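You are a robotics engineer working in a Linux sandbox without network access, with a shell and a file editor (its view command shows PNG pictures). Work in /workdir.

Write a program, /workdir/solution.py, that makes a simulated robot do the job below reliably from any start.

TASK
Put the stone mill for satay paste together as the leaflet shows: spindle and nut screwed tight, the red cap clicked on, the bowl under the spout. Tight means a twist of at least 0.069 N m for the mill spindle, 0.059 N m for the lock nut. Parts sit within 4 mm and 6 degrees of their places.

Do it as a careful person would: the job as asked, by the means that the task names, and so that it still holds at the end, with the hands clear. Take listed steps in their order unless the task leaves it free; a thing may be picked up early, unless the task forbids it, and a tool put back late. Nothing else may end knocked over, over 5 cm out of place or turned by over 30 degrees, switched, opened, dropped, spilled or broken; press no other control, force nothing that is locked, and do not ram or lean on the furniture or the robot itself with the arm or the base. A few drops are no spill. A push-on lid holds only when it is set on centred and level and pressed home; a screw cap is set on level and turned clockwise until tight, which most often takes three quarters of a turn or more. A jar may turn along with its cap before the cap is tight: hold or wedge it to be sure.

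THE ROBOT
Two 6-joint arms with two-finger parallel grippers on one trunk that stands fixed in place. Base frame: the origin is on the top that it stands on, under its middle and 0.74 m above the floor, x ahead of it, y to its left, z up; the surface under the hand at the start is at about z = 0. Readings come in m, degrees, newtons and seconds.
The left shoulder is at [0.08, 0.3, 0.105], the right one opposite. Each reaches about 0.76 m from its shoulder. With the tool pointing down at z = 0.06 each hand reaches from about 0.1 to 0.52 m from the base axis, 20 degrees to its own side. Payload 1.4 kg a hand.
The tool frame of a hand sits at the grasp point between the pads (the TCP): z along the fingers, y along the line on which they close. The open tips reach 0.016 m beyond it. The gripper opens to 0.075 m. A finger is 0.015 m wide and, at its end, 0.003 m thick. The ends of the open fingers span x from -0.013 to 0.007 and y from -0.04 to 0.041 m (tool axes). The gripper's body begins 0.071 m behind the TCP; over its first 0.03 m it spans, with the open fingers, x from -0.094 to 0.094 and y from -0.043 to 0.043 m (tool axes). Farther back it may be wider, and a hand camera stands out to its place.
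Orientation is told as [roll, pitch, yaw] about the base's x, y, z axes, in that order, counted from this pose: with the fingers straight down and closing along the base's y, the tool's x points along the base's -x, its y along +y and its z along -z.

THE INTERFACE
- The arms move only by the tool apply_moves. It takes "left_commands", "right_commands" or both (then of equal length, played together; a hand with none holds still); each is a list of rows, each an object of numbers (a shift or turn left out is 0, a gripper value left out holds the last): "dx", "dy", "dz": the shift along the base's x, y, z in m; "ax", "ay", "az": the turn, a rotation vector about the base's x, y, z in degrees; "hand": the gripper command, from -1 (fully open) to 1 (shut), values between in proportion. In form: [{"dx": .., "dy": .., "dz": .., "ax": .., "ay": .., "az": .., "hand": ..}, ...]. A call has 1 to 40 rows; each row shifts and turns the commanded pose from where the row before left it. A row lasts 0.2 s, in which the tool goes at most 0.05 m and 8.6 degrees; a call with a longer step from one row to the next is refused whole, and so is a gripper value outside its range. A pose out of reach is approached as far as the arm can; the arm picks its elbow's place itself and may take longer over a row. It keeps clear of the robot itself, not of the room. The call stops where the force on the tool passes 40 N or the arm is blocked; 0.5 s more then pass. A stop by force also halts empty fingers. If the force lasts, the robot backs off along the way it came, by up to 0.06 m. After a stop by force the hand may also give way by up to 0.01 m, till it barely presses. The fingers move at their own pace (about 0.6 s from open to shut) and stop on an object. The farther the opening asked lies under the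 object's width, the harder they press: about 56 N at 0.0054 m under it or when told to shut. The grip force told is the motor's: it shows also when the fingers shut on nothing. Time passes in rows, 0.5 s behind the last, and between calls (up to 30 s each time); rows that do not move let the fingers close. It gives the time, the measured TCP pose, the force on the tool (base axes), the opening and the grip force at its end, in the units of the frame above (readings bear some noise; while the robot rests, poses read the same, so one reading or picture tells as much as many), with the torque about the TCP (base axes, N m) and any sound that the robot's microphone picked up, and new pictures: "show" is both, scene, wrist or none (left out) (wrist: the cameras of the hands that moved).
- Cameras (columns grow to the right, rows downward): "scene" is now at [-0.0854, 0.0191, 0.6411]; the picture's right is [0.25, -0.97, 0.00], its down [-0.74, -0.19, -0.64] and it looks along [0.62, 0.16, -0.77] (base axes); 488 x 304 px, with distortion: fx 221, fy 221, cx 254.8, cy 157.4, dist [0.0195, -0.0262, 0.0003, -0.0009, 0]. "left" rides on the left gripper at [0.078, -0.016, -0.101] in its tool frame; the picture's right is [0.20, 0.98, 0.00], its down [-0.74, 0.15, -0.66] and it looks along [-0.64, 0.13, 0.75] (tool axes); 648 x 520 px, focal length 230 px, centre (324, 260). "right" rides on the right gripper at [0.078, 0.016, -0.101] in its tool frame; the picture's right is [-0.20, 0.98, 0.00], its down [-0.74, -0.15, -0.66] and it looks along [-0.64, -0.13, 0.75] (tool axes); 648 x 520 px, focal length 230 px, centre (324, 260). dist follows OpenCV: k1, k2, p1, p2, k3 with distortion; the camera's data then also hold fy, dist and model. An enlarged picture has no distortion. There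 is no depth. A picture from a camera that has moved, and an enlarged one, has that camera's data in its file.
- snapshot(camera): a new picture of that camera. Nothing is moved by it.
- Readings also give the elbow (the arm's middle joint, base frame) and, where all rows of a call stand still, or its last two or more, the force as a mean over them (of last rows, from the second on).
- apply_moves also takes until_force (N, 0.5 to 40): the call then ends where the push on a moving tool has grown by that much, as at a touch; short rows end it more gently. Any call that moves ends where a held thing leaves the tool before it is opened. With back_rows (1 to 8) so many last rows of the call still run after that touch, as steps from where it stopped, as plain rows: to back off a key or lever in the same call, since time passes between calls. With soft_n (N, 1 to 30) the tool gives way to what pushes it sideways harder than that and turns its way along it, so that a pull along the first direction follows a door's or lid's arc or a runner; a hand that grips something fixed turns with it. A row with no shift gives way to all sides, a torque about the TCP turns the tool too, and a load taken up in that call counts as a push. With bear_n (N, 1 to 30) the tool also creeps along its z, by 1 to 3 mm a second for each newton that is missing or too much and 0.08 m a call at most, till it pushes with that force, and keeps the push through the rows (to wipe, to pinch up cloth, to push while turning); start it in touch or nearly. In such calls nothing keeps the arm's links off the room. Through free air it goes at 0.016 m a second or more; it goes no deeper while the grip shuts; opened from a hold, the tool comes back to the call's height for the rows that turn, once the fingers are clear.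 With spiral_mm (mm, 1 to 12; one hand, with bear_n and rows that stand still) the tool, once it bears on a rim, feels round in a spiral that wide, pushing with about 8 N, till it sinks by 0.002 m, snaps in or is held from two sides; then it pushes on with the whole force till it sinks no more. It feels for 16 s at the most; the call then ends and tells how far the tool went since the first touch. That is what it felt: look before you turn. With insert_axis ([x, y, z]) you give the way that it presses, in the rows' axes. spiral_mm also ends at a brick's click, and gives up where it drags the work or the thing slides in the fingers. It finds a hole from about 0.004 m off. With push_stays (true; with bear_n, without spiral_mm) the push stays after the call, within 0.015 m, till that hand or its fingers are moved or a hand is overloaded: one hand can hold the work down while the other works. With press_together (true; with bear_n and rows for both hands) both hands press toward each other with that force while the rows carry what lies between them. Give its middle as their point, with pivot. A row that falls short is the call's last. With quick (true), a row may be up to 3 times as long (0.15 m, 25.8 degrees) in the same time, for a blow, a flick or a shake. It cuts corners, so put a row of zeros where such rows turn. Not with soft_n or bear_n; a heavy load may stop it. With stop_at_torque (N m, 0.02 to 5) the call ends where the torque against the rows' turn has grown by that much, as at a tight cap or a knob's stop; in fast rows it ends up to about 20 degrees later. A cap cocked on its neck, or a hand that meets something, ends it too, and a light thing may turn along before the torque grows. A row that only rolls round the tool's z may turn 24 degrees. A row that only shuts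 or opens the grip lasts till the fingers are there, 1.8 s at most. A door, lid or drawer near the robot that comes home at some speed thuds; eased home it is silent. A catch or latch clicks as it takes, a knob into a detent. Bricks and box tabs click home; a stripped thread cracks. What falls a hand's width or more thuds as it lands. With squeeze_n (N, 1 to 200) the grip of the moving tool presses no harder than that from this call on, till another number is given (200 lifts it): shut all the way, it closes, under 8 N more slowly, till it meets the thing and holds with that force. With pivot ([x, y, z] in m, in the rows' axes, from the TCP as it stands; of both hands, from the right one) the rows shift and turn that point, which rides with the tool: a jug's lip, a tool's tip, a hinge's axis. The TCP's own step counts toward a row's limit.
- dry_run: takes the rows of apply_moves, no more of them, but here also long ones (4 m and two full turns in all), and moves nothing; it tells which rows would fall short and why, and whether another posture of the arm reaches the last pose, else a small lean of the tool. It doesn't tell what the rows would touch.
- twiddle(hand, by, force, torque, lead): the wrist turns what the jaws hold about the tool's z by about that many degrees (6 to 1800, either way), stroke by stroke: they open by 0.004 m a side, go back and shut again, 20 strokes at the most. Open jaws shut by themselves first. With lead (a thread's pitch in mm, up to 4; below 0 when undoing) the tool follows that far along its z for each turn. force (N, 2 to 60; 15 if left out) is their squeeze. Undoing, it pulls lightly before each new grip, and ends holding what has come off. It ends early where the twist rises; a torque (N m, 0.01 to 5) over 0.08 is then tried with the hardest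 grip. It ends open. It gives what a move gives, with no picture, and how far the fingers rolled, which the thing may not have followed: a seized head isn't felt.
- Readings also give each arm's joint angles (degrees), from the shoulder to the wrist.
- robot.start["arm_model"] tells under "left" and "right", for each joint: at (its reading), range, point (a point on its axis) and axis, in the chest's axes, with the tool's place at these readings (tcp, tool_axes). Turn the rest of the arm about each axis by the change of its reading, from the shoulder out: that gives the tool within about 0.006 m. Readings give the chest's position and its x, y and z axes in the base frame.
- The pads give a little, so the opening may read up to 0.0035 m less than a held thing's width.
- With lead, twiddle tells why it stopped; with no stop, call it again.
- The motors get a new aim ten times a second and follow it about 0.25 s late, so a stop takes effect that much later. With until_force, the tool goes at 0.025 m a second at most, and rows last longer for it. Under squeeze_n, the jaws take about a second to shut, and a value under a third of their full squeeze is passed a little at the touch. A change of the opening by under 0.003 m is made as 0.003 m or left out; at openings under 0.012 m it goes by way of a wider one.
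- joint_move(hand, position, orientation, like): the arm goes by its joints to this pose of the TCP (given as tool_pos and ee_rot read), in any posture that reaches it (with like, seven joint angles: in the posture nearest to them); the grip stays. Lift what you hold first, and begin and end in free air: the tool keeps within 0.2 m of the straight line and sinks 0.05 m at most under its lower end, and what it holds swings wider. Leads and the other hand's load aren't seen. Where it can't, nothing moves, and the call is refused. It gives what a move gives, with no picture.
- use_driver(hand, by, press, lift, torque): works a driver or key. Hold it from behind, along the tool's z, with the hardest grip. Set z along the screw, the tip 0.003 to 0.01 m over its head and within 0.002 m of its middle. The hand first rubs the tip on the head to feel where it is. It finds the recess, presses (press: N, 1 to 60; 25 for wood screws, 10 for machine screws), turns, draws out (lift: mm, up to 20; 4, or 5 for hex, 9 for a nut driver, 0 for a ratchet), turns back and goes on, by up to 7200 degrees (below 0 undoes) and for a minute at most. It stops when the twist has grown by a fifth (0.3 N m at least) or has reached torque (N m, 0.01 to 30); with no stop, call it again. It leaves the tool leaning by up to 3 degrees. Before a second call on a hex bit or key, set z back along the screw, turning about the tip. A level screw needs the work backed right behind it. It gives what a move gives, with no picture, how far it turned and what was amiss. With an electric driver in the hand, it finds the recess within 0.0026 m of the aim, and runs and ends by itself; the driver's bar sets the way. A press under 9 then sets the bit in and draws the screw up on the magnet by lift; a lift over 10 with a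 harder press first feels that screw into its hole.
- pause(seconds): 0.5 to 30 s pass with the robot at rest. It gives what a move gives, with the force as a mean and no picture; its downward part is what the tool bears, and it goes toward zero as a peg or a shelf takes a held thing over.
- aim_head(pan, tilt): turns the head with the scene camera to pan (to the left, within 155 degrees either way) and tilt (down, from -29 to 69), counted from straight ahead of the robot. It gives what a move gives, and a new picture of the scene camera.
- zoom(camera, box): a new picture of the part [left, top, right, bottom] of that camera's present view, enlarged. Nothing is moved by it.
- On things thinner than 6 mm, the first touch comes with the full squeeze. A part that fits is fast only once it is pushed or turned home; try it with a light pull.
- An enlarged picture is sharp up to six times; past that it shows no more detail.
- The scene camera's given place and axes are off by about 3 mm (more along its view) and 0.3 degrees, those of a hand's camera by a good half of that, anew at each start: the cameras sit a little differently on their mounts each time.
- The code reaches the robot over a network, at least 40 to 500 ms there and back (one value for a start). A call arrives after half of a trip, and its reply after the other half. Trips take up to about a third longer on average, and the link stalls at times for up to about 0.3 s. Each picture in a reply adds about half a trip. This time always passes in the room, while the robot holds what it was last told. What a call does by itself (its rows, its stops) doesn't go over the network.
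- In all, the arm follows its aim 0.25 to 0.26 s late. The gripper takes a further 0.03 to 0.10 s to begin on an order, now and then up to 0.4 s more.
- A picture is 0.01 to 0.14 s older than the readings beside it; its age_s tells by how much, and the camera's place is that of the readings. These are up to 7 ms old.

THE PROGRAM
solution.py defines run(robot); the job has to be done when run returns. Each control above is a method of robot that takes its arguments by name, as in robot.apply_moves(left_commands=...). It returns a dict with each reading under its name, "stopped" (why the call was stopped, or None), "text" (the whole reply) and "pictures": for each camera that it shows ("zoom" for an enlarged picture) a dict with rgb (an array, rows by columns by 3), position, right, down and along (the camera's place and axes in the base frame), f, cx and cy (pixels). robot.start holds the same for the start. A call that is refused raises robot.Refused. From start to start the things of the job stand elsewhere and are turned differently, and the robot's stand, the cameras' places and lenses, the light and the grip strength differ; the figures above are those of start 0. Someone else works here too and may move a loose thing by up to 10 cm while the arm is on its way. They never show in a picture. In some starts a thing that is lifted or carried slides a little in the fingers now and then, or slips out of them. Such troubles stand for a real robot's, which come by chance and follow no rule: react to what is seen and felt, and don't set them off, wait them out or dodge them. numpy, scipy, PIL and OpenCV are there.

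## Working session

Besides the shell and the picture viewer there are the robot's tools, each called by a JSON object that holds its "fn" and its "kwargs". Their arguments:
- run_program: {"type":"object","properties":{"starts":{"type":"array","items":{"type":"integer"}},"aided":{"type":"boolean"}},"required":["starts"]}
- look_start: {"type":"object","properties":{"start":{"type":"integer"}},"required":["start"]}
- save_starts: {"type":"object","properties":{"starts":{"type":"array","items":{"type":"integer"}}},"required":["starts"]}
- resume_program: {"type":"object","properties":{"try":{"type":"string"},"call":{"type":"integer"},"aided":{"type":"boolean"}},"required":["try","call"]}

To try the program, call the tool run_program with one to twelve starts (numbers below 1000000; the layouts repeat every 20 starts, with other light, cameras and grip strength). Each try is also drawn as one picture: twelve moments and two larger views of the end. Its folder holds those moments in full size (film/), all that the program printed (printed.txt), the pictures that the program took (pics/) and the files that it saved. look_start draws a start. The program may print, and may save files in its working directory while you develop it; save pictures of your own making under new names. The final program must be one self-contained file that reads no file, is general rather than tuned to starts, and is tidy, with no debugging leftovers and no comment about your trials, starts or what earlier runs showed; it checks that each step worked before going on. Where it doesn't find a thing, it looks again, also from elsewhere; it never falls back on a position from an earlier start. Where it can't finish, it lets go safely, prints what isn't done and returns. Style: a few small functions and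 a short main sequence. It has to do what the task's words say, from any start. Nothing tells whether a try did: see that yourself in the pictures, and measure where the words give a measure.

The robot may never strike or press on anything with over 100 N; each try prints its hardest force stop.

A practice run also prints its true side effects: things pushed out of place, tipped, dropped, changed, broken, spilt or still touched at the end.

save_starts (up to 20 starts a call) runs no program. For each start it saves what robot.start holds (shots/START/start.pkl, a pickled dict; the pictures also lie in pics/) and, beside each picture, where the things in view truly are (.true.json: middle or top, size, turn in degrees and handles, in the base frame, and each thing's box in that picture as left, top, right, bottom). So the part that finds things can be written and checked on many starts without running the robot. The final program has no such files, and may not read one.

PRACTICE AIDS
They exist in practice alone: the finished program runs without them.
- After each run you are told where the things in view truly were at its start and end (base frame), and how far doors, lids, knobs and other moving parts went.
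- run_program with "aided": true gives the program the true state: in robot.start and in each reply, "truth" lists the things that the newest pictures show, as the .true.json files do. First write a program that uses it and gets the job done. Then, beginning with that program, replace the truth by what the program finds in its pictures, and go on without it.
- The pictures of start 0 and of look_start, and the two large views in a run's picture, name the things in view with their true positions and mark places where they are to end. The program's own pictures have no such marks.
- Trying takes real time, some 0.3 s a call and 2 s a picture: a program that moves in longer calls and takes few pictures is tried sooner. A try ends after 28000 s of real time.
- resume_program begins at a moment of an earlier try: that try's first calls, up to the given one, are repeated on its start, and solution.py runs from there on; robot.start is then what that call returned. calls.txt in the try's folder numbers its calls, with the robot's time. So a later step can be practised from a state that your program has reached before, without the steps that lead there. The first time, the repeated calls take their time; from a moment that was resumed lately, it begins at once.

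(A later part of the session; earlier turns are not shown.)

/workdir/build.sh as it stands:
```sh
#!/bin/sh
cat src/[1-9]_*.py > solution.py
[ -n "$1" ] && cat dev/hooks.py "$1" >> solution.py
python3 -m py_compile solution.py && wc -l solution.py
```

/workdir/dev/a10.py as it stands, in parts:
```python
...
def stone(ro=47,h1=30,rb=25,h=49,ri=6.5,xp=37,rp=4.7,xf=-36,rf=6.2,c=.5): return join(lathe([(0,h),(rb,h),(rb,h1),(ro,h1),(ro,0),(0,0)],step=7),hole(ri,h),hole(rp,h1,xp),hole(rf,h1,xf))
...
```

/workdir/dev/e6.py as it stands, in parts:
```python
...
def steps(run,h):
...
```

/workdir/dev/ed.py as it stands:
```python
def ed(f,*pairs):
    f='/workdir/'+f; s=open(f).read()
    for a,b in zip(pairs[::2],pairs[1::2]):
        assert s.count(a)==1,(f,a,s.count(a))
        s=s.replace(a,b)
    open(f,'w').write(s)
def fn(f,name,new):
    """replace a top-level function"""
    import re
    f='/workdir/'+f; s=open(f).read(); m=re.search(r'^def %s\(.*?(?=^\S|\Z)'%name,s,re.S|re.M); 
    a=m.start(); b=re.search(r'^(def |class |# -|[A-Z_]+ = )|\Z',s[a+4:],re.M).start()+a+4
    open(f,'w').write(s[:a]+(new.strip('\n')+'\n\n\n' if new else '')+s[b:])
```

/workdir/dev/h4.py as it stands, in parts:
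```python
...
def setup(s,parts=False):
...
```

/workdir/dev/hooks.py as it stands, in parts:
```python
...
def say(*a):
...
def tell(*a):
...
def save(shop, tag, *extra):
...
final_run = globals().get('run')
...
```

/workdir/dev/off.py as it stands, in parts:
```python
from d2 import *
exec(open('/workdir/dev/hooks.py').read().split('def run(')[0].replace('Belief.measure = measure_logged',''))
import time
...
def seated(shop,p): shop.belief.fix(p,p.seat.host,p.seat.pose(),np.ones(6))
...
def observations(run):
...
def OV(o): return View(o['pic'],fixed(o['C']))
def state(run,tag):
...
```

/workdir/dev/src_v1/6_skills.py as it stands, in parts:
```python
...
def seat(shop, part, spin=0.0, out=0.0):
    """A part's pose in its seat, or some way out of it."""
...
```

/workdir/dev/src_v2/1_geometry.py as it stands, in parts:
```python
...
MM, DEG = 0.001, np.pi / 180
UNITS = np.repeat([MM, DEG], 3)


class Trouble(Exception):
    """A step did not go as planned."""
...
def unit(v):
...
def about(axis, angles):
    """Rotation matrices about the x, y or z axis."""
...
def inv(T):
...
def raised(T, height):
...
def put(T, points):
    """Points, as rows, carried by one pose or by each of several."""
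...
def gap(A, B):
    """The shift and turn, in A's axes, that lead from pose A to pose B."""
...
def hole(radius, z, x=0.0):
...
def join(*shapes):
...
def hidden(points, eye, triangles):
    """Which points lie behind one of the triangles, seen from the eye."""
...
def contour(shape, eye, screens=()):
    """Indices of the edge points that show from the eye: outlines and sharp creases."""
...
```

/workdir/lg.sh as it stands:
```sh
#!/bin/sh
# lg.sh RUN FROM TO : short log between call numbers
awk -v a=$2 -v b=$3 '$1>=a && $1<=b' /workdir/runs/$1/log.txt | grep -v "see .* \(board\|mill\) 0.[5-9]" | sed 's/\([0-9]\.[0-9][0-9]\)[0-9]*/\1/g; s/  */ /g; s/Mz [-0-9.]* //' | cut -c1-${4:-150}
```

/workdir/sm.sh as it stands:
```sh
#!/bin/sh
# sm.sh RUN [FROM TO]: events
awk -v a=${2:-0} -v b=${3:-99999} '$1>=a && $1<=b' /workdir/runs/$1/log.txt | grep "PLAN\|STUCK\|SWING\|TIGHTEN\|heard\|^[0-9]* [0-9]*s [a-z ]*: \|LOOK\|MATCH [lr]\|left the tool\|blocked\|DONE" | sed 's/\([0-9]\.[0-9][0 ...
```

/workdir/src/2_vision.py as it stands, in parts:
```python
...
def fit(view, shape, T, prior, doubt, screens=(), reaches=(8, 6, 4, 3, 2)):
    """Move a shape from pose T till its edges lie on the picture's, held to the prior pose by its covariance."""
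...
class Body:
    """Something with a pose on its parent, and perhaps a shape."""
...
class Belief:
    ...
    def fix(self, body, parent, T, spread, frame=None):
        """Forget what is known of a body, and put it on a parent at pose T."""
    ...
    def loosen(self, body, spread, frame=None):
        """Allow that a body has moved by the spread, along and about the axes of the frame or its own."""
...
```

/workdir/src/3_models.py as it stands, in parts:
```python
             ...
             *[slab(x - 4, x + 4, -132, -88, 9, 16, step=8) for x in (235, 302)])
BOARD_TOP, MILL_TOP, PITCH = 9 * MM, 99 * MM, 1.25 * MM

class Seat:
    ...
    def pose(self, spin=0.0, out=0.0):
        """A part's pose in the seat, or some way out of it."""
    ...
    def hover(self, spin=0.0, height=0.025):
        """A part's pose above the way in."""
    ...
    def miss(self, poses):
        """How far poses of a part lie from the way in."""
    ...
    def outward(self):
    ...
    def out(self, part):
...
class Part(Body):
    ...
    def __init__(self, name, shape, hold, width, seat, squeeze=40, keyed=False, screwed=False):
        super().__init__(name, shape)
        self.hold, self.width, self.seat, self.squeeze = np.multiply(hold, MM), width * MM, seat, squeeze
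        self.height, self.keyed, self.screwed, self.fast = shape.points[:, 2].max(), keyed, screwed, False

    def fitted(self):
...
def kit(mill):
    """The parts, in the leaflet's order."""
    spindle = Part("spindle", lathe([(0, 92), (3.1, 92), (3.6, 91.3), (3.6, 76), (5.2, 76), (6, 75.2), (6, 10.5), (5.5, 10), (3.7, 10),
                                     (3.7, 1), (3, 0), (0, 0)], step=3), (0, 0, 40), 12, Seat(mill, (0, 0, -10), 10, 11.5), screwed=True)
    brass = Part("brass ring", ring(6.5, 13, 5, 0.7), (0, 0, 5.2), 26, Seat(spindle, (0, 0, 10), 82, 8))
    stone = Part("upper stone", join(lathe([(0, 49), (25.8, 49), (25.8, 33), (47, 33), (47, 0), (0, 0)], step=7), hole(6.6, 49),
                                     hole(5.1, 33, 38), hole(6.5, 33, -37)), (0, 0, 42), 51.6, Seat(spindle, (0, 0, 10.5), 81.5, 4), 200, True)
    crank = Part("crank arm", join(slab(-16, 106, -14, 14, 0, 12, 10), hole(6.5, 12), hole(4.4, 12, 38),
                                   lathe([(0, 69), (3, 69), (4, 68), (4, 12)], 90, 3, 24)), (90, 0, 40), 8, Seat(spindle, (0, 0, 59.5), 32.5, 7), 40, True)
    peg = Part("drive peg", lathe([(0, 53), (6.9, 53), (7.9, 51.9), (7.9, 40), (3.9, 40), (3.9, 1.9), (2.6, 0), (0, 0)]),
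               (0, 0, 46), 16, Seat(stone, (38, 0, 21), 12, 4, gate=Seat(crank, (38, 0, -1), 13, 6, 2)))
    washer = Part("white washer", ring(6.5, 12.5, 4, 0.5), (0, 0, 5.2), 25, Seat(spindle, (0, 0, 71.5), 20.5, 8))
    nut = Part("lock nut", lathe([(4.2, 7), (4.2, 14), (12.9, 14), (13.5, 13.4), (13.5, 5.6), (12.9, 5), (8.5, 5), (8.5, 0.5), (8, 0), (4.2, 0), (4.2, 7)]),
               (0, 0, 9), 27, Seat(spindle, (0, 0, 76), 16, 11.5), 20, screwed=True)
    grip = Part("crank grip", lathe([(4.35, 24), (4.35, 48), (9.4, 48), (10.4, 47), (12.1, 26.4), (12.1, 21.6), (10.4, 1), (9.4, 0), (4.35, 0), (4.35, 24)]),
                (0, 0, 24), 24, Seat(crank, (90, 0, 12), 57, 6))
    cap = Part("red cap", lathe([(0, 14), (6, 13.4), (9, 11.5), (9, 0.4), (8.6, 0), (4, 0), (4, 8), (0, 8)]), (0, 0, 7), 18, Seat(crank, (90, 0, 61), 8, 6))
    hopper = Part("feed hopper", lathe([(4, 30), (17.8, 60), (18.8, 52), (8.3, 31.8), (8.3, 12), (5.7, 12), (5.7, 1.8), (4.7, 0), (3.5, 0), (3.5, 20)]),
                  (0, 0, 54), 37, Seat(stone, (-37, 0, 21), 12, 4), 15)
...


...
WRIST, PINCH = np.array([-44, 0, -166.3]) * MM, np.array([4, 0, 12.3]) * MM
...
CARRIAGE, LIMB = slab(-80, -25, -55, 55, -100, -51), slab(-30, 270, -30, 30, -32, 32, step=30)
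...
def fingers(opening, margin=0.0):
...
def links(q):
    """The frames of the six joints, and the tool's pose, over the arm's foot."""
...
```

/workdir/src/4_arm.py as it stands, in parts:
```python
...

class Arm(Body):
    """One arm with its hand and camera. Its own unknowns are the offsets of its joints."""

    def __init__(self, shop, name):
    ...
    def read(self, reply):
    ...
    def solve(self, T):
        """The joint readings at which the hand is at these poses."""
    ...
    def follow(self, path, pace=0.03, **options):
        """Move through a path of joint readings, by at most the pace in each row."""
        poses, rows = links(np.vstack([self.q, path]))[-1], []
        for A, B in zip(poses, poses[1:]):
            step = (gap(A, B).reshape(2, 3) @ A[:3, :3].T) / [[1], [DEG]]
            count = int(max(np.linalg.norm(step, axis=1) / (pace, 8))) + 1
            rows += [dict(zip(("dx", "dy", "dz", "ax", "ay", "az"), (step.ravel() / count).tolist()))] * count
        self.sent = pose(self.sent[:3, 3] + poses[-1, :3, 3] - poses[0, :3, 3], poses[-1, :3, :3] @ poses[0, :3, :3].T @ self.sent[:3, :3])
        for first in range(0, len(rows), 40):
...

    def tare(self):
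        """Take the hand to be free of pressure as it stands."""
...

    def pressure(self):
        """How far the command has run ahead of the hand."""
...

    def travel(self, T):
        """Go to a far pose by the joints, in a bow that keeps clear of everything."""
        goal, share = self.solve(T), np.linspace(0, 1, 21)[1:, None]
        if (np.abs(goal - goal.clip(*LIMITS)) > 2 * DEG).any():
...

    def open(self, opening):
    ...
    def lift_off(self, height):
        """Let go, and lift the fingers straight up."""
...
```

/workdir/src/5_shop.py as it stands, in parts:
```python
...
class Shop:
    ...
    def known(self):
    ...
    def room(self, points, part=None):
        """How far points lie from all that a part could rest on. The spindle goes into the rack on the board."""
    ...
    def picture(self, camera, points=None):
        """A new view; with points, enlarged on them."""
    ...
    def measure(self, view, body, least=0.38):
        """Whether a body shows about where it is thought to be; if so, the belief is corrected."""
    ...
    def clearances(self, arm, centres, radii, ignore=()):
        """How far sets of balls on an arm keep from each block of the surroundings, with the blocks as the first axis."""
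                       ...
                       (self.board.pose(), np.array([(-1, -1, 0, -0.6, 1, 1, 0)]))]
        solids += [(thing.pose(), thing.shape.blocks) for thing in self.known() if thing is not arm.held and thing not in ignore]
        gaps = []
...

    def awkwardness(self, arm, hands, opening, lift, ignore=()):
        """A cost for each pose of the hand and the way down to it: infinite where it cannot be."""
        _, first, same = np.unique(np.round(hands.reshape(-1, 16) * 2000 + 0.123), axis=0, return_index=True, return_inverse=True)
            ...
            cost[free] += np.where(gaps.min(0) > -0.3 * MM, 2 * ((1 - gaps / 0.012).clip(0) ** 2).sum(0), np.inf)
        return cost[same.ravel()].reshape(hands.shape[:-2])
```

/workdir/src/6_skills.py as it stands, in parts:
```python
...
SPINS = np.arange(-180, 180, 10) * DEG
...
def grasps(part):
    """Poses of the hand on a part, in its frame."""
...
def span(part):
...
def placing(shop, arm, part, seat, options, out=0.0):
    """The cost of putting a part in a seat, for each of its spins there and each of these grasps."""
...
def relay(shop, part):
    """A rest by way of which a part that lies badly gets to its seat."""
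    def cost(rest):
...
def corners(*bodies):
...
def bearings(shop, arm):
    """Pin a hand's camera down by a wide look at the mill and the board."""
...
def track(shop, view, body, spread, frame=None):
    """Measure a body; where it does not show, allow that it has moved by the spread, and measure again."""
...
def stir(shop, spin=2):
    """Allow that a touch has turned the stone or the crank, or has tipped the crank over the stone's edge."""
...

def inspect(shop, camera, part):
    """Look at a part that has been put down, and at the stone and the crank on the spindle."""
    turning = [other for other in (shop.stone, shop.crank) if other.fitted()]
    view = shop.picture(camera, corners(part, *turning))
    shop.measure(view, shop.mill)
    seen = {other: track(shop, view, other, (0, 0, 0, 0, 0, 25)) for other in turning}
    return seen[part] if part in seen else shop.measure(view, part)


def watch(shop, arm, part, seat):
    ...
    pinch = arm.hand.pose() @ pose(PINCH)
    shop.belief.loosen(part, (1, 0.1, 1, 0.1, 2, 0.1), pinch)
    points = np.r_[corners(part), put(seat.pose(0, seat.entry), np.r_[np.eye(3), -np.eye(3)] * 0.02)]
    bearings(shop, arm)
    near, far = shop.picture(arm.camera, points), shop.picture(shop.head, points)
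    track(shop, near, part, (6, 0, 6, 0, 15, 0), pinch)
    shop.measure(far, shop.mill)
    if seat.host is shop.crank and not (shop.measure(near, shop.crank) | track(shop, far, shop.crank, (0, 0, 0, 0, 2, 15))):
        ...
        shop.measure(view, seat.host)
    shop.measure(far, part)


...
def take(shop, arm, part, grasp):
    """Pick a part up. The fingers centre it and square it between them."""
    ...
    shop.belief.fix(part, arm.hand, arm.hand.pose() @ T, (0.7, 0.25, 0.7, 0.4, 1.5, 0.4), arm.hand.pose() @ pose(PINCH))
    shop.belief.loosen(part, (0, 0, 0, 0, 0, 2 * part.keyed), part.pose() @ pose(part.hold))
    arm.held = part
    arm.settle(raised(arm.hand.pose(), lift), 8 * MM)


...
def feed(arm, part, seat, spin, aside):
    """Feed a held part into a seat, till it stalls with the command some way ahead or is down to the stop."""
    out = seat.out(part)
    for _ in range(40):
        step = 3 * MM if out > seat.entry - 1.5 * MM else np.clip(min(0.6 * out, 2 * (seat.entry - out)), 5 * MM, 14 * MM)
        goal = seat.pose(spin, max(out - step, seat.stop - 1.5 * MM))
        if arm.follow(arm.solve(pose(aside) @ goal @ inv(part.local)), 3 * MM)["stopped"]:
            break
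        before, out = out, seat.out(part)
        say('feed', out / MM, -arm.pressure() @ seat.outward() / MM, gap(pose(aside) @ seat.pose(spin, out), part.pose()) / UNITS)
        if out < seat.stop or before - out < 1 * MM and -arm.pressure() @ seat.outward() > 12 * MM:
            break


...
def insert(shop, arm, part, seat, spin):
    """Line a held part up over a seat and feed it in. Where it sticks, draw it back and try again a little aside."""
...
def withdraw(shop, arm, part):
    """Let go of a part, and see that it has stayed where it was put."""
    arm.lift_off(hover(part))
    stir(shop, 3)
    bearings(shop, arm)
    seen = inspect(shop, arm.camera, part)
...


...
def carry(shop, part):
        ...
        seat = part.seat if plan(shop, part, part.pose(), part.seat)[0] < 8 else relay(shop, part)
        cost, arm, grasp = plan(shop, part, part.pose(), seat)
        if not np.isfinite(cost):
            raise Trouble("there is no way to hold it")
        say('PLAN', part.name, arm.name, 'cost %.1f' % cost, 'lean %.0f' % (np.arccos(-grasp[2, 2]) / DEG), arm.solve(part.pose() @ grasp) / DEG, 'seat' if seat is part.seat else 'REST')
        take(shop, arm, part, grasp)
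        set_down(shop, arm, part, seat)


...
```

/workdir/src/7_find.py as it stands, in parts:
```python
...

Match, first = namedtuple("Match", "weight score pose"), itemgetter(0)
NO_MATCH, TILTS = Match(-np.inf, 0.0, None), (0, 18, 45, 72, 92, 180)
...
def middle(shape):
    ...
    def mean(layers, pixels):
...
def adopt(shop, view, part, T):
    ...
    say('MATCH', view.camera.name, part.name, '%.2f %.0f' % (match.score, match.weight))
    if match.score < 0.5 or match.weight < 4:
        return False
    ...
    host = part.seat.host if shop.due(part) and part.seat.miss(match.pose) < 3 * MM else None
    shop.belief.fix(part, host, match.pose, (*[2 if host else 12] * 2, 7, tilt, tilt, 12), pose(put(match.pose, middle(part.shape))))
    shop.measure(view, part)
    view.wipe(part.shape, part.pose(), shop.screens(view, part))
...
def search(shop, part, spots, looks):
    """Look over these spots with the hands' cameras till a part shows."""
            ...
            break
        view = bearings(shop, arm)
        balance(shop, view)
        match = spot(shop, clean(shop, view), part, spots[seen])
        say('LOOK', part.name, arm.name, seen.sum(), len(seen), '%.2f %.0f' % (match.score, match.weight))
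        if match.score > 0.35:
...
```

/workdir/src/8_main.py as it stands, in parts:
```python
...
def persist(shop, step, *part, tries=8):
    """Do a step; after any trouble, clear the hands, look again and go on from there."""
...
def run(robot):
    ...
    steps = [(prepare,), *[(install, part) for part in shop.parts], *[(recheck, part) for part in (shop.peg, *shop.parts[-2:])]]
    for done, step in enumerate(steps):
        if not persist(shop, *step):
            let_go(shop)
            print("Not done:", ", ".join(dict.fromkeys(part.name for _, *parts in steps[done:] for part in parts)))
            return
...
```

```bash
cd /workdir && ./sm.sh 021_start23 270 540 | cut -c1-900; ./lg.sh 021_start23 312 336 120 | grep -v "down\|see.*spindle" | head -50
```

```text
276 LOOK brass ring left 11 11 0.87 17;277 MATCH left brass ring 0.89 28;279 PLAN brass ring right cost 2.2 lean 52 ;332 stopped in row 8 (right hand): the arm was blocked;335 STUCK brass ring 31.35;379 brass ring: it is not where it was left;397 LOOK brass ring left 8 9 0.63 12;398 MATCH left brass ring 0.81 21;400 PLAN brass ring right cost 3.4 lean 75 ;450 STUCK brass ring 62.01;484 STUCK brass ring 65.52;531 LOOK upper stone left 8 8 0.72 65;532 MATCH left upper stone 0.72 65;534 PLAN upper stone left cost 1.9 lean 45 ;
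312 580s mv r 1 [ 0.85 -0.39 -2.15] p [414.4 68.3 200.7] F [5.0, 5.1, 2.2] o 24.3 35.8 
315 580s see right f700 brass ring 0.80 [ 0.27 -0.09 0.02 -0.07 -0.12 -0. ] 
315 580s see scene f1097 brass ring 0.20 [-0. 0. 0. -0. 0. 0.] MISS
316 582s mv r 1 [ 0.41 -0.07 -2.23] p [414.5 68.8 197.7] F [0.8, 2.0, 0.0] o 24.3 35.9 
317 583s mv r 1 [ 0.3 -0.57 -1.73] p [412.9 69.5 195.9] F [5.4, 3.8, 2.3] o 24.3 35.7 
317 583s TRUTH brass ring [0.41, 0.07, 0.18] -91.0 0 belief [407.98 73.58 185.45] out 83.9 spin -29.7
318 584s mv r 2 [ 1.88 -1.27 -3. ] p [415.6 67.4 193.5] F [-0.2, 0.1, -0.3] o 24.3 35.7 
318 584s feed 81.53 0.60 [0.3 1.17 0. 0.15 0.06 0.17]
319 585s mv r 2 [-0.84 0.83 -2.99] p [414.8 68.4 192.6] F [0.1, -0.8, -0.2] o 24.3 35.8 
319 585s feed 80.64 2.68 [-0.22 -0.08 0. -0.08 0.2 -0.2 ]
320 585s mv r 1 [-0.04 -0.17 -2.98] p [415.4 68. 191.1] F [0.2, 0.1, -0.2] o 24.3 35.3 
320 585s feed 79.15 4.17 [-0.18 0.65 0. -0.08 0.2 -0.2 ]
321 586s mv r 2 [-0.67 0.24 -5.67] p [414.8 66.9 181.8] F [-3.6, -2.6, -1.6] o 24.3 35.6 
321 586s feed 69.80 0.54 [ 1.2 0.77 0. 0.07 -0.33 0.27]
322 588s mv r 5 [ -0.19 1.34 -14.02] p [415.3 68.8 176.5] F [0.4, 0.8, 3.0] o 24.3 35.1 
322 588s feed 64.57 9.26 [-0.9 0.23 0. -0.1 0.41 -0.02]
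323 590s mv r 5 [ -0.72 -0.55 -13.95] p [414.5 70.2 174.4] F [-2.4, -1.7, 5.9] o 24.3 34.3 
323 590s feed 62.59 21.12 [-2.06 -1.08 0. 0.23 1.77 0.11]
324 591s mv r 5 [ 0.06 -1.95 -13.83] p [415.4 69.7 172.8] F [-3.3, -3.6, 5.4] o 24.3 34.1 
324 591s feed 61.02 33.35 [-2.14 0.02 0. 0.47 2.03 0.27]
325 593s mv r 5 [ -0.85 -1.45 -13.8 ] p [415.4 69.8 170. ] F [-4.4, -6.0, 6.5] o 24.3 34.1 
325 593s feed 58.15 44.35 [-2.07 -0.06 0. 0.27 1.36 0.14]
326 594s mv r 5 [ -0.86 -1.55 -13.87] p [415.5 70.4 167.4] F [-5.5, -6.5, 12.8] o 24.3 33.6 
326 594s feed 55.57 55.62 [-2.7 -0.25 0. 0.31 1.55 0.14]
327 596s mv r 5 [ -0.98 -2.15 -13.85] p [415.6 71.7 165.3] F [-7.5, -8.5, 11.5] o 24.3 33.9 
327 596s feed 53.50 67.38 [-3.97 -0.77 0. 0.44 1.93 0.17]
328 597s mv r 5 [ -1.09 -3.45 -13.82] p [418.2 71.5 163.1] F [-9.7, -8.7, 13.8] o 24.3 33.8 
328 597s feed 51.32 79.00 [-5.1 1.56 0. 0.26 1.87 0.01]
329 599s mv r 5 [ -3.71 -3.25 -13.8 ] p [417. 73.4 158.4] F [-11.1, -12.0, 15.2] o 24.3 34.1 
329 599s feed 46.59 88.10 [-6.11 -0.41 0. 0.35 1.75 0.34]
330 601s mv r 5 [ -2.54 -5.15 -13.83] p [424.9 80. 143.6] F [-4.5, -1.4, 13.9] o 23.6 29.3 
330 601s feed 31.84 87.14 [-15.88 3.2 0. 0.27 1.97 0.01]
331 602s mv r 7 [-10.54 -11.74 -13.77] p [426.5 81.2 138. ] F [-3.2, -0.1, 15.4] o 22.0 32.7 
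331 602s feed 26.48 95.33 [-18.31 4.19 0. 1.02 4.27 0.21]
332 605s mv r 8 [-12.17 -12.93 -13.53] p [426.6 84. 142.1] F [-0.8, -0.2, 0.5] o 22.0 33.6 stops so far: 1 | stopped in 
335 605s see right f700 brass ring 0.16 [ 0. -0. -0. -0. -0. -0.] MISS
335 605s see right f700 brass ring 0.27 [ 0. -0. -0. -0. -0. -0.] MISS
335 605s see scene f1097 brass ring 0.00 [ 0. 0. 0. -0. -0. 0.] MISS
335 605s TRUTH brass ring [0.41, 0.07, 0.16] -84.0 17 belief [422.51 87.4 132.78] out 31.4 spin -29.6
335 605s STUCK brass ring 31.35
336 607s mv r 1 [ 0. -0. -0.] p [426.8 83.4 141.8] F [-1.4, -1.2, 0.3] o 22.0 33.8 stops so far: 1
```

```bash
cd /workdir && cat > dev/m5.py <<'EOF'
import re,sys,glob,collections,numpy as np
C=collections.defaultdict(list)
for d in sorted(sum((glob.glob('/workdir/runs/%s*'%a) for a in sys.argv[1:]),[])):
    cur=None; F=[]; last=None
    for l in open(d+'/log.txt'):
        m=re.match(r'(\d+) \d+s PLAN (.*?) (left|right) cost',l)
        if m: cur=m[2]
        m=re.match(r'(\d+) \d+s feed (\S+) (\S+) \[(.*)\]',l)
        if m: F.append((int(m[1]),float(m[2]),float(m[3]),*map(float,m[4].split())))
        elif F and ' see ' in l: C[cur].append((d[-11:],np.array(F))); F=[]
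for p,v in C.items():
    print(p,len(v),'end out/maxP/P before the last 6mm:',' '.join('%.0f/%.0f/%.0f'%(f[-1,1],f[:,2].max(),max([0,*f[f[:,1]>f[-1,1]+6,2]])) for _,f in v[:34]))
EOF
python3 dev/m5.py 021
```

```text
spindle 13 end out/maxP/P before the last 6mm: 9/13/0 10/13/0 9/13/0 7/13/0 7/16/0 7/14/0 9/14/0 10/13/0 9/14/0 9/14/0 7/15/0 6/16/0 6/15/0
brass ring 12 end out/maxP/P before the last 6mm: 1/13/5 26/95/88 0/13/8 54/82/34 64/22/4 -1/14/4 -1/15/5 -1/15/4 1/17/5 -1/12/1 -2/58/58 -5/106/106
upper stone 9 end out/maxP/P before the last 6mm: 61/21/1 -0/16/4 -1/15/9 -0/14/1 -1/13/2 -1/12/2 -1/14/3 -0/15/2 -0/13/0
crank arm 8 end out/maxP/P before the last 6mm: -4/14/3 -1/16/0 -1/14/2 -2/15/0 -1/16/11 -1/13/3 -2/15/4 -3/19/0
drive peg 81 end out/maxP/P before the last 6mm: 1/-0/0 -2/14/1 -0/1/1 -2/14/0 2/6/6 11/13/0 11/14/0 11/14/0 10/12/0 11/14/0 11/14/0 11/13/4 10/16/0 2/15/0 2/2/1 12/15/0 11/15/0 15/13/0 27/13/0 36/13/0 12/12/0 12/15/0 1/8/8 11/14/0 12/14/0 11/13/0 11/13/0 11/14/0 11/12/0 12/13/0 11/13/0 -0/14/0 -2/9/9 11/14/0
white washer 5 end out/maxP/P before the last 6mm: 2/14/1 -2/16/1 -1/13/1 -0/13/2 0/16/2
lock nut 5 end out/maxP/P before the last 6mm: 7/17/0 6/13/2 15/13/0 8/13/2 7/12/1
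crank grip 6 end out/maxP/P before the last 6mm: 56/15/0 56/14/0 -1/20/20 -2/15/1 -2/12/2 -1/13/3
red cap 5 end out/maxP/P before the last 6mm: 7/13/0 -1/13/4 -1/16/1 -1/14/0 -0/13/0
feed hopper 4 end out/maxP/P before the last 6mm: -1/16/3 -1/13/0 -1/14/1 -1/16/2
bowl 6 end out/maxP/P before the last 6mm: -1/2/2 -1/3/3 -1/1/1 -1/3/3 0/2/1 -1/3/3
```

```bash
cd /workdir && cp -r src dev/src_v3 && cat > /tmp/e.py <<'EOF'
import sys; sys.path.insert(0,'/workdir/dev')
from ed import *
ed('src/3_models.py',
'''BOARD_TOP, MILL_TOP, PITCH''','''HOLES = join(hole(5.1, 33, 38), hole(6.5, 33, -37))
BOARD_TOP, MILL_TOP, PITCH''',
'''hole(6.6, 49),
                                     hole(5.1, 33, 38), hole(6.5, 33, -37)), (0, 0, 42)''','''hole(6.6, 49), HOLES),
                 (0, 0, 42)''',
'''self.keyed, self.screwed, self.fast = shape.points[:, 2].max(), keyed, screwed, False
''','''self.keyed, self.screwed = shape.points[:, 2].max(), keyed, screwed
        self.fast, self.tried = False, []
''')
ed('src/4_arm.py',
'''        poses, rows = links(np.vstack([self.q, path]))[-1], []
        for A, B in zip(poses, poses[1:]):
            step = (gap(A, B).reshape(2, 3) @ A[:3, :3].T) / [[1], [DEG]]
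            count = int(max(np.linalg.norm(step, axis=1) / (pace, 8))) + 1
            rows += [dict(zip(("dx", "dy", "dz", "ax", "ay", "az"), (step.ravel() / count).tolist()))] * count
''','''        poses = links(np.vstack([self.q, path]))[-1]
        rows = rows_through(poses, pace, 8)
''',
'''    def tare(self):''','''    def allows(self, T):
        """Whether the robot's own check lets the hand come down to a pose."""
        poses = links(np.vstack([np.linspace(self.q, self.solve(raised(T, 0.04)), 12), self.solve(raised(T, -3 * MM))]))[-1]
        return "short" not in self.shop.robot.dry_run(**{self.name + "_commands": rows_through(poses, 1, 90)})["text"]

    def tare(self):''',
'''                break

    def travel''','''                break
        if np.linalg.norm(miss[:3]) > within + 5 * MM:
            raise Trouble("the arm does not get there")

    def travel''',
'''class Arm(Body):''','''def rows_through(poses, shift, turn):
    """Command rows that lead through poses, each with at most this shift and turn."""
    rows = []
    for A, B in zip(poses, poses[1:]):
        step = (gap(A, B).reshape(2, 3) @ A[:3, :3].T) / [[1], [DEG]]
        count = int(max(np.linalg.norm(step, axis=1) / (shift, turn))) + 1
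        rows += [dict(zip(("dx", "dy", "dz", "ax", "ay", "az"), (step.ravel() / count).tolist()))] * count
    return rows


class Arm(Body):''')
ed('src/5_shop.py',
'''        """A cost for each pose of the hand and the way down to it: infinite where it cannot be."""''',
'''        """A cost for each pose of the hand, the way down to it and its camera's line of sight: infinite where it cannot be."""''',
'''np.inf)
        return cost[same''','''np.inf)
            sight = np.linspace(put(raised(poses[free], 0.3 * lift), arm.camera.local[:3, 3]), put(poses[free], PINCH), 21, axis=1)[:, 2:16]
            cost[free] += 2 * (1 - self.clearances(arm, sight, np.zeros(14), ignore).min(0) / 0.008).clip(0, 1)
        return cost[same''')
fn('src/6_skills.py','plan','''
def blindness(arm, part, options):
    """For each grasp, a cost for how much of the part's foot the hand's camera cannot see."""
    points, camera = put(inv(options), 0.012 * about(2, SPINS[::6])[:, :, 0]).reshape(-1, 3), arm.camera.local
    lost = hidden(points, camera[:3, 3], join(CARRIAGE, fingers(part.width, 2)).triangles) | (unit(put(inv(camera), points))[:, 2] < 0.72)
    return 8 * lost.reshape(-1, 6).mean(1) ** 3


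def staleness(arm, part, hands):
    """A cost for poses of the hand that are like those in which a part has been gripped in vain."""
    return sum(np.exp(4 * (hands[..., :3, :3] * T[:3, :3]).sum((-1, -2)) - 12) for other, T in part.tried if other is arm)


def choose(choices):
    """Of choices that begin with a cost, an arm and a pose of its hand: the cheapest that the robot allows."""
    return next((choice for choice in sorted(choices, key=first)[:60] if choice[0] < np.inf and choice[1].allows(choice[2])), None)


def plan(shop, part, start, seat):
    """The cost, arm and pose of the hand for the best way to take a part from a pose to a seat."""
    options, choices = grasps(part), []
    for arm in shop.arms:
        sag = (part is shop.stone) * 20 * max(0, np.linalg.norm((start - arm.foot)[:3, 3]) - 0.45)
        taking = shop.awkwardness(arm, start @ options, span(part), hover(part)) + staleness(arm, part, start @ options) + sag
        free = np.isfinite(taking)
        if free.any():
            costs = taking[free] + blindness(arm, part, options[free]) + placing(shop, arm, part, seat, options[free]).min(0)
            choices += zip(costs, repeat(arm), start @ options[free])
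    return choose(choices) or (np.inf, None, None)
''')
ed('src/6_skills.py',
'''        cost, arm, grasp = plan(shop, part, part.pose(), seat)
        if not np.isfinite(cost):
            raise Trouble("there is no way to hold it")
        say('PLAN', part.name, arm.name, 'cost %.1f' % cost, 'lean %.0f' % (np.arccos(-grasp[2, 2]) / DEG), arm.solve(part.pose() @ grasp) / DEG, 'seat' if seat is part.seat else 'REST')
        take(shop, arm, part, grasp)
''','''        cost, arm, hand = plan(shop, part, part.pose(), seat)
        if not arm:
            raise Trouble("there is no way to hold it")
        say('PLAN', part.name, arm.name, 'cost %.1f' % cost, 'lean %.0f' % (np.arccos(-hand[:3, 2] @ part.pose()[:3, 2]) / DEG), arm.solve(hand) / DEG, 'seat' if seat is part.seat else 'REST')
        part.tried.append((arm, hand))
        take(shop, arm, part, inv(part.pose()) @ hand)
''',
'''        step = 3 * MM if out > seat.entry - 1.5 * MM else np.clip(min(0.6 * out, 2 * (seat.entry - out)), 5 * MM, 14 * MM)
''','''        step = 3 * MM if out > seat.entry - 19 * MM or push > 8 * MM else np.clip(0.6 * out, 4 * MM, 12 * MM)
''',
'''    out = seat.out(part)
    for _ in range(40):''','''    out, push = seat.out(part), 0
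    for _ in range(50):''',
'''        before, out = out, seat.out(part)
''','''        before, out, push = out, seat.out(part), -arm.pressure() @ seat.outward()
''',
'''        if out < seat.stop or before - out < 1 * MM and -arm.pressure() @ seat.outward() > 12 * MM:''',
'''        if out < seat.stop or push > (12 if before - out < 1 * MM else 22) * MM:''',
'''    shop.belief.loosen(part, (0, 0, 0, 0, 0, 2 * part.keyed), part.pose() @ pose(part.hold))
    arm.held''','''    arm.held''',
'''    shop.belief.loosen(part, (1, 0.1, 1, 0.1, 2, 0.1), pinch)
''','''    shop.belief.loosen(part, (1, 0.1, 1, 0.1, 2, 0.1), pinch)
    shop.belief.loosen(part, (0, 0, 0, 0, 0, 2 * part.keyed), part.pose() @ pose(part.hold))
''',
'''    track(shop, near, part, (6, 0, 6, 0, 15, 0), pinch)
''','''    seen = any(track(shop, near, part, spread, pinch) for spread in ((6, 0, 6, 0, 15, 0), (12, 0, 12, 8, 25, 8)))
''',
'''    shop.measure(far, part)
''','''    if not shop.measure(far, part) | seen and seat.host is not shop.board:
        raise Trouble("it does not show in the fingers")
''',
'''    view = shop.picture(camera, corners(part, *turning))
    shop.measure(view, shop.mill)
''','''    view = shop.picture(camera, corners(part, *turning))
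    stir(shop, 2)
    shop.measure(view, shop.mill)
    if turning == [shop.stone] and shop.measure(view, shop.stone):
        shop.belief.fix(shop.stone, shop.spindle, by_holes(shop, view, shop.stone.pose()), (0.4, 0.4, 0.4, 0.5, 0.5, 3))
''',
'''def inspect(shop, camera, part):''','''def by_holes(shop, view, T):
    """The stone's pose, turned so that its two unlike holes lie where the view shows them."""
    screens = [put(T, shop.stone.shape.triangles), *shop.screens(view, shop.stone)]
    doubt = np.diag((0.4, 0.4, 0.2, 0.1, 0.1, 4) * UNITS) ** 2
    fits = [fit(view, HOLES, turned, turned, doubt, screens) for turned in T @ pose(turn=about(2, np.arange(0, 360, 5) * DEG))]
    best = max(fits, key=lambda f: (f.score - 0.3) * f.count)
    say('HOLES', view.camera.name, '%.2f' % best.score, best.count, '%.0f' % (gap(T, best.pose)[5] / DEG))
    return best.pose if best.score > 0.55 else T


def inspect(shop, camera, part):''',
'''    arm.lift_off(hover(part))
    stir(shop, 3)
''','''    arm.lift_off(hover(part))
    stir(shop, 2)
''',
'''    bearings(shop, arm)
    for height, must_show''','''    bearings(shop, arm)
    if part.fitted():
        stir(shop, 1)
    for height, must_show''')
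ed('src/7_find.py',
'''    if match.score < 0.5 or match.weight < 4:''','''    if match.score < 0.5 or match.weight < (4 if view.camera is shop.head else 8):''',
'''    shop.belief.fix(part, host, match.pose, (*[2 if host else 12] * 2, 7, tilt, tilt, 12), pose(put(match.pose, middle(part.shape))))
''','''    T = by_holes(shop, view, match.pose) if part is shop.stone else match.pose
    shop.belief.fix(part, host, T, (*[2 if host else 12] * 2, 7, tilt, tilt, 12), pose(put(T, middle(part.shape))))
''',
'''Match, first = namedtuple("Match", "weight score pose"), itemgetter(0)''','''Match = namedtuple("Match", "weight score pose")''')
ed('src/1_geometry.py','''UNITS = np.repeat([MM, DEG], 3)
''','''UNITS = np.repeat([MM, DEG], 3)
first = itemgetter(0)
''')
EOF
python3 /tmp/e.py && grep -n "first" src/*.py | grep -v "key=first" | cut -c1-170
```

```text
src/1_geometry.py:17:first = itemgetter(0)
src/1_geometry.py:149:    """How far each point lies outside each block (below 0: inside), with the blocks as the first axis."""
src/4_arm.py:85:        for first in range(0, len(rows), 40):
src/4_arm.py:86:            reply = self.command(rows[first:first + 40], **options)
src/5_shop.py:80:        """How far sets of balls on an arm keep from each block of the surroundings, with the blocks as the first axis."""
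src/5_shop.py:100:        _, first, same = np.unique(np.round(hands.reshape(-1, 16) * 2000 + 0.123), axis=0, return_index=True, return_inverse=True)
src/5_shop.py:101:        poses = hands.reshape(-1, 4, 4)[first]
src/6_skills.py:247:    """Give a held part a first stroke on its thread, and tell by a light pull whether the thread has taken it."""
src/7_find.py:39:    """Poses of a thing in these orientations, resting about these spots, at which it meets many edges: the best first."""
src/7_find.py:83:    first_free = np.argmax(shop.room(points, part).min(1) > -1 * MM)
src/7_find.py:84:    return [poses[first_free]] if first_free and shop.in_reach(points[first_free, points[0, :, 2].argmin()]) else []
src/7_find.py:148:    """Search a view for these parts, and take the clearest matches first."""
```

```bash
cd /workdir && export OMP_NUM_THREADS=1 OPENBLAS_NUM_THREADS=1 && sed -i 's/for first in range(0, len(rows), 40):/for start in range(0, len(rows), 40):/; s/rows\[first:first + 40\]/rows[start:start + 40]/' src/4_arm.py && sed -i 's/_, first, same = np.unique/_, distinct, same = np.unique/; s/4, 4)\[first\]/4, 4)[distinct]/' src/5_shop.py && cat > dev/m6.py <<'EOF'
from off import *
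import d2
R=[]
d2.say=lambda *a: R.append(a)
class S: pass
for run in sys.argv[1:]:
    O=[o for o in observations(run) if o['name']=='upper stone' and o['score']>.4]; out=[]
    L=open(f'/workdir/runs/{run}/log.txt').read().split('\n'); ncr=min([int(l.split()[0]) for l in L if 'PLAN crank arm' in l]+[9999]); npl=min(int(l.split()[0]) for l in L if 'PLAN upper' in l)
    O=[o for o in O if o['n']<npl and o['cam']!='scene' or npl+30<o['n']<ncr and o['T'][2,3]<.105]
    for o in O[:7]:
        shop=S(); shop.stone=kit(Body())[2]; shop.screens=lambda *a: o['screens']; v=OV(o); v.camera.name=o['cam']
        t=time.time(); by_holes(shop,v,o['T']); a=R[-1]; out.append('%d%s %s/%d/%s'%(o['n'],a[1][0],a[2],a[3],a[4]))
    print(run[-2:],*out,'%.1fs'%(time.time()-t),sep='  ')
EOF
python3 dev/m6.py 021_start{21,23,26,29,33,35,37,38} 020_start{1,10,11,12}
```

```text
21  334l 0.68/52/0  409s 0.00/0/0  414l 0.96/26/0  416s 0.77/52/0  0.4s
23  532l 0.49/36/0  583s 0.41/25/-144  583s 0.35/41/-176  588l 0.54/45/0  590s 0.75/52/0  0.4s
26  312l 0.37/26/162  360s 0.39/23/16  360s 0.73/52/164  365l 0.60/29/160  367s 0.79/52/160  371l 0.51/45/160  379l 0.52/45/161  0.4s
29  292l 0.88/30/-0  346s 0.48/9/111  346s 0.70/48/-1  351l 0.51/22/1  353s 0.73/52/0  0.4s
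33  406l 0.64/47/-0  462s 0.36/24/-170  462s 0.45/26/1  467l 0.00/0/0  469s 0.71/52/0  0.4s
35  315l 0.55/44/0  364s 0.41/11/-125  364s 0.59/33/-0  369l 0.00/0/0  371s 0.73/52/0  375r 0.54/45/0  378r 0.57/45/0  0.5s
37  315l 0.66/52/-0  362s 0.58/12/170  362s 0.52/37/-1  367l 0.00/0/0  369s 0.79/52/0  0.5s
38  324l 0.67/47/-0  375s 0.43/26/17  380l 0.57/52/0  0.4s
t1  330s 0.00/0/0  335l 0.67/52/0  0.4s
10  342s 0.41/14/-120  342s 0.37/36/2  347l 0.98/26/-0  0.5s
11  377s 0.49/13/-179  382l 0.61/52/0  0.4s
12  329s 0.43/9/-73  329s 0.64/38/0  334l 0.94/26/-0  336s 0.74/52/0  340l 0.84/37/1  342l 0.90/32/1  345l 0.90/30/1  0.4s
```

```bash
cd /workdir && export OMP_NUM_THREADS=1 OPENBLAS_NUM_THREADS=1 && cat > dev/m7.py <<'EOF'
from off import *
import d2,re
Arm.allows=lambda s,T: True
for run in sys.argv[1:]:
    L=open(f'/workdir/runs/{run}/log.txt').read().split('\n'); out=[]
    for k in range(11):
        try: shop=state(run,'p%d'%k)
        except FileNotFoundError: break
        p=shop.parts[k]
        if not p.placed: continue
        old=[l for l in L if 'PLAN '+p.name in l]
        if not old: continue
        m=re.search(r'(left|right) cost (\S+) lean (\S+)',old[0])
        t=time.time(); c,a,h=plan(shop,p,p.pose(),p.seat)
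        if not a: out.append(p.name.split()[-1]+' none'); continue
        g=inv(p.pose())@h
        out.append('%s %s%s/%s>%s%.1f/%.0f b%.1f'%(p.name.split()[-1],m[1][0],m[2],m[3],a.name[0],c,np.arccos(-g[2,2])/DEG,blindness(a,p,g[None])[0]))
    print(run[-2:],*out,sep='; ')
EOF
python3 dev/m7.py 021_start{21,33,35,37,38}
```

```text
21; spindle l0.0/23>l0.0/23 b0.0; ring l2.2/45>l2.2/45 b0.0; stone l0.8/60>l0.8/37 b0.0; arm l2.5/60>r2.8/45 b0.0; peg l1.4/52>l1.4/52 b0.0; washer r1.3/53>l2.2/38 b0.0; nut none; grip r0.1/45>r0.1/45 b0.0; cap none; hopper l0.2/38>l0.2/38 b0.0; bowl r0.2/52>r0.6/45 b0.0
33; spindle l0.0/23>l0.0/23 b0.0; ring r2.1/45>r1.8/52 b0.0; stone l1.4/52>l1.4/52 b0.0; arm r2.1/52>r2.5/45 b0.0
35; spindle l0.0/45>l0.0/23 b0.0; ring r2.3/45>r2.5/45 b0.0; stone l2.5/45>l2.4/45 b0.0; arm r0.1/38>r0.1/37 b0.0; peg l1.3/45>r1.3/38 b0.0; washer l1.1/38>l1.4/38 b0.0; nut none
37; spindle l0.0/30>l0.0/23 b0.0; ring r2.1/45>r2.3/45 b0.0; stone l1.1/45>l1.1/45 b0.0; arm r1.2/60>r1.3/38 b0.0; peg l1.1/53>l1.2/45 b0.0
38; spindle l0.0/23>l0.0/23 b0.0; ring r2.1/52>r2.6/45 b0.0; stone l0.9/38>l0.9/38 b0.0; arm l0.5/45>r1.7/37 b0.0; peg l1.2/53>l1.2/52 b0.0; washer r1.2/52>l2.2/38 b0.0; nut none; grip r0.1/38>r0.1/37 b0.0; cap r1.7/38>l2.6/52 b0.0; hopper l0.1/37>l0.1/38 b0.0; bowl r0.1/52>r0.7/52 b0.0
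```

```bash
cd /workdir && export OMP_NUM_THREADS=1 OPENBLAS_NUM_THREADS=1 && cat > /tmp/e.py <<'EOF'
import sys; sys.path.insert(0,'/workdir/dev')
from ed import *
ed('src/6_skills.py','def by_holes(shop, view, T):','def by_holes(shop, view, T, least):',
'''    best = max(fits, key=lambda f: (f.score - 0.3) * f.count)
''','''    weight, best = max((((f.score - 0.3) * f.count, f) for f in fits), key=first)
''','return best.pose if best.score > 0.55 else T','return best.pose if weight > least else T',
'by_holes(shop, view, shop.stone.pose()), (0.4','by_holes(shop, view, shop.stone.pose(), 10), (0.4')
ed('src/7_find.py','by_holes(shop, view, match.pose) if','by_holes(shop, view, match.pose, 0) if')
EOF
python3 /tmp/e.py; cat > dev/m8.py <<'EOF'
from off import *
Arm.allows=lambda s,T: True
for run,k in (('021_start37',4),('021_start33',3),('021_start21',6),('021_start38',6),('021_start21',8)):
    shop=state(run,'p%d'%k); p=shop.parts[k]; print(run,p.name,p.pose()[:3,3]/MM,'tilt',np.arccos(p.pose()[2,2])/DEG,[ (q.name,q.pose()[:3,3]/MM) for q in shop.parts if q.placed and 0<np.linalg.norm((q.pose()-p.pose())[:3,3])<.09])
    for tries in range(4):
        c,a,h=plan(shop,p,p.pose(),p.seat)
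        if not a: break
        p.tried.append((a,h)); scr=[put(inv(p.pose())@t.pose(),t.shape.triangles) for t in shop.known() if t is not p]; vis=[]
        for lift in (1,.4,0):
            eye=put(inv(p.pose())@raised(h,lift*hover(p)),a.camera.local[:3,3]); vis.append(len(contour(p.shape,eye,scr))/len(contour(p.shape,eye)))
        print('  ',a.name,'%.1f'%c,a.solve(h)/DEG,np.array(vis))
EOF
python3 dev/m8.py
```

```text
021_start37 drive peg [447.33 181.09   8.16] tilt 0.6202043632719144 [('feed hopper', array([365.92, 188.46,  15.38]))]
   left 1.2 [-23.02  83.54  74.09  61.69  21.03 -22.55] [1. 1. 1.]
   left 1.3 [ -9.38  84.11  72.87  63.84 -22.83  24.75] [1. 1. 1.]
   right 1.4 [ 52.55  44.48 126.19  60.29  -7.64   4.29] [1. 1. 1.]
   left 1.7 [ -3.24  68.25  96.62  28.42 -45.82  73.51] [1. 1. 1.]
021_start33 crank arm [ 268.66 -193.78    8.43] tilt 1.113001881071002 []
   right 2.5 [ 69.14  63.    85.85   9.92 -42.23 -59.63] [1. 1. 1.]
   right 2.6 [ 54.14  79.29  84.03  10.8  -39.01  99.29] [1. 1. 1.]
   left 2.7 [-49.28  73.4   80.59  70.45 -36.89  27.27] [1. 1. 1.]
   right 2.8 [ 59.78 101.25  53.51  56.31 -46.76  49.18] [1. 1. 1.]
021_start21 lock nut [224.08 257.45   2.84] tilt 3.198700476237146 []
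021_start38 lock nut [198.61 182.35  -1.95] tilt 25.98654738274869 []
021_start21 red cap [151.07  30.76  -3.5 ] tilt 3.5823256391000267 []
```

```bash
cd /workdir && export OMP_NUM_THREADS=1 OPENBLAS_NUM_THREADS=1 && (timeout 560 python3 dev/h4.py 0 4 8 15 17 > /tmp/h_a.txt 2>&1 &  timeout 560 python3 dev/h4.py 3 5 6 13 2 > /tmp/h_b.txt 2>&1; wait); cat /tmp/h_a.txt /tmp/h_b.txt
```

```text
0 62s mill 0.70 e3 peg:LOST nut:0.67 14 e4 t10/0 y0
4 62s mill 0.74 e4 nut:0.60 13 e11 t5/0 y0
8 61s mill 0.70 e4 peg:0.78 28 e11 t85/84 y0 nut:0.62 14 e10 t1/0 y0
15 63s mill 0.71 e1 cap:0.69 14 e9 t2/0 y0
17 64s mill 0.69 e2 spindle:0.71 20 e15 t0/0 y0 arm:0.81 69 e6 t31/16 y1 grip:LOST
3 62s mill 0.73 e5 peg:0.86 18 e17 t6/0 y0 washer:0.92 17 e12 t3/0 y0 nut:0.64 17 e13 t3/0 y0
5 62s mill 0.74 e2 spindle:0.70 21 e10 t0/0 y0
6 60s mill 0.70 e6 spindle:0.63 17 e9 t2/0 y0 washer:0.96 21 e9 t1/0 y0 nut:0.70 13 e9 t22/13 y0
13 61s mill 0.73 e2 nut:LOST
2 61s mill 0.74 e2 spindle:0.79 21 e17 t1/0 y0 hopper:0.51 19 e5 t1/0 y0
```

```bash
cd /workdir && export OMP_NUM_THREADS=1 OPENBLAS_NUM_THREADS=1 && cat > /tmp/e.py <<'EOF'
import sys; sys.path.insert(0,'/workdir/dev')
from ed import *
ed('src/8_main.py','''    for done, step in enumerate(steps):''','''    for step in steps:''',
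'''", ".join(dict.fromkeys(part.name for _, *parts in steps[done:] for part in parts)))''','''", ".join(part.name for part in shop.parts if part in step or not part.fitted()))''')
EOF
python3 /tmp/e.py; cat > dev/m9.py <<'EOF'
from h4 import *
Arm.allows=lambda s,T: True
for s in map(int,sys.argv[1:]):
    shop,t,v=setup(s,True); out=[]
    for p in shop.parts:
        if p.placed:
            pts=put(p.pose(),p.shape.points); 
            for dz in np.arange(-8,20,.5)*MM:
                if shop.room(pts+(0,0,dz),p).min()>0: break
            if p.pose()[2,2]>.97: p.local=pose(p.local[:3,3],about(2,np.arctan2(*p.local[1::-1,0])))
            else: p.local=raised(p.local,dz)
            if p.pose()[2,2]>.97: p.local[2,3]=.009 if p is shop.spindle else max(0.0,.009*(shop.room(put(p.pose(),[(0,0,0)])*(1,1,0)+(0,0,.005))[0]<0)) if p.name not in('brass ring','white washer') else .016
    for p in shop.parts:
        if p.placed:
            t0=time.time(); c,a,h=plan(shop,p,p.pose(),p.seat); txt='%s t%.0f %s%.1f'%(p.name.split()[-1],np.arccos(p.pose()[2,2])/DEG,a.name[0] if a else '',c)
            if c>=8:
                r=relay(shop,p); txt+=' relay(%s t%.0f: %.1f+%.1f %.0fs)'%(r.place/MM,np.arccos(r.turn[2,2])/DEG,plan(shop,p,p.pose(),r)[0],plan(shop,p,r.pose(),p.seat)[0],time.time()-t0)
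            if c>3 or p.pose()[2,2]<.97: out.append(txt)
        seated(shop,p)
    print(s,*out,sep='; ',flush=True)
EOF
(timeout 570 python3 dev/m9.py 4 15 0 > /tmp/h_a.txt 2>&1 &  timeout 570 python3 dev/m9.py 8 17 6 > /tmp/h_b.txt 2>&1; wait); cat /tmp/h_a.txt /tmp/h_b.txt
```

```text
/workdir/dev/m9.py:15: RuntimeWarning: invalid value encountered in arccos
  t0=time.time(); c,a,h=plan(shop,p,p.pose(),p.seat); txt='%s t%.0f %s%.1f'%(p.name.split()[-1],np.arccos(p.pose()[2,2])/DEG,a.name[0] if a else '',c)
4; stone t0 l3.1; peg t71 inf relay([ 146.  -110.    16.9] t90: 1.9+2.1 2s); cap t89 r2.0
15; nut t92 l2.1
0; arm t17 r1.4
8; stone t0 l3.1; peg t85 l2.5; grip t43 r0.7; cap t31 r2.0
17; arm t31 r1.0
/workdir/dev/m9.py:15: RuntimeWarning: invalid value encountered in arccos
  t0=time.time(); c,a,h=plan(shop,p,p.pose(),p.seat); txt='%s t%.0f %s%.1f'%(p.name.split()[-1],np.arccos(p.pose()[2,2])/DEG,a.name[0] if a else '',c)
6; stone tnan l3.3; nut t22 r1.4
```

```bash
cd /workdir && cat > dev/t7.py <<'EOF'
_install = install
def install(shop, part):
    if time.process_time() > 1300: raise SystemError('out of dev time')
    if not part.fitted() and not hasattr(part, 'saved'): part.saved = 1; save(shop, 'p%d' % shop.parts.index(part))
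    _install(shop, part)
persist.__kwdefaults__['tries'] = 5
def trial(robot): final_run(robot); tell('END', robot.clock, robot.n, 'cpu %.0f' % time.process_time())
EOF
./build.sh dev/t7.py; df -h /workdir | tail -1; du -sh runs
```

```text
1653 solution.py
/dev/vda        252G   15G   67G  19% /
13G	runs
```

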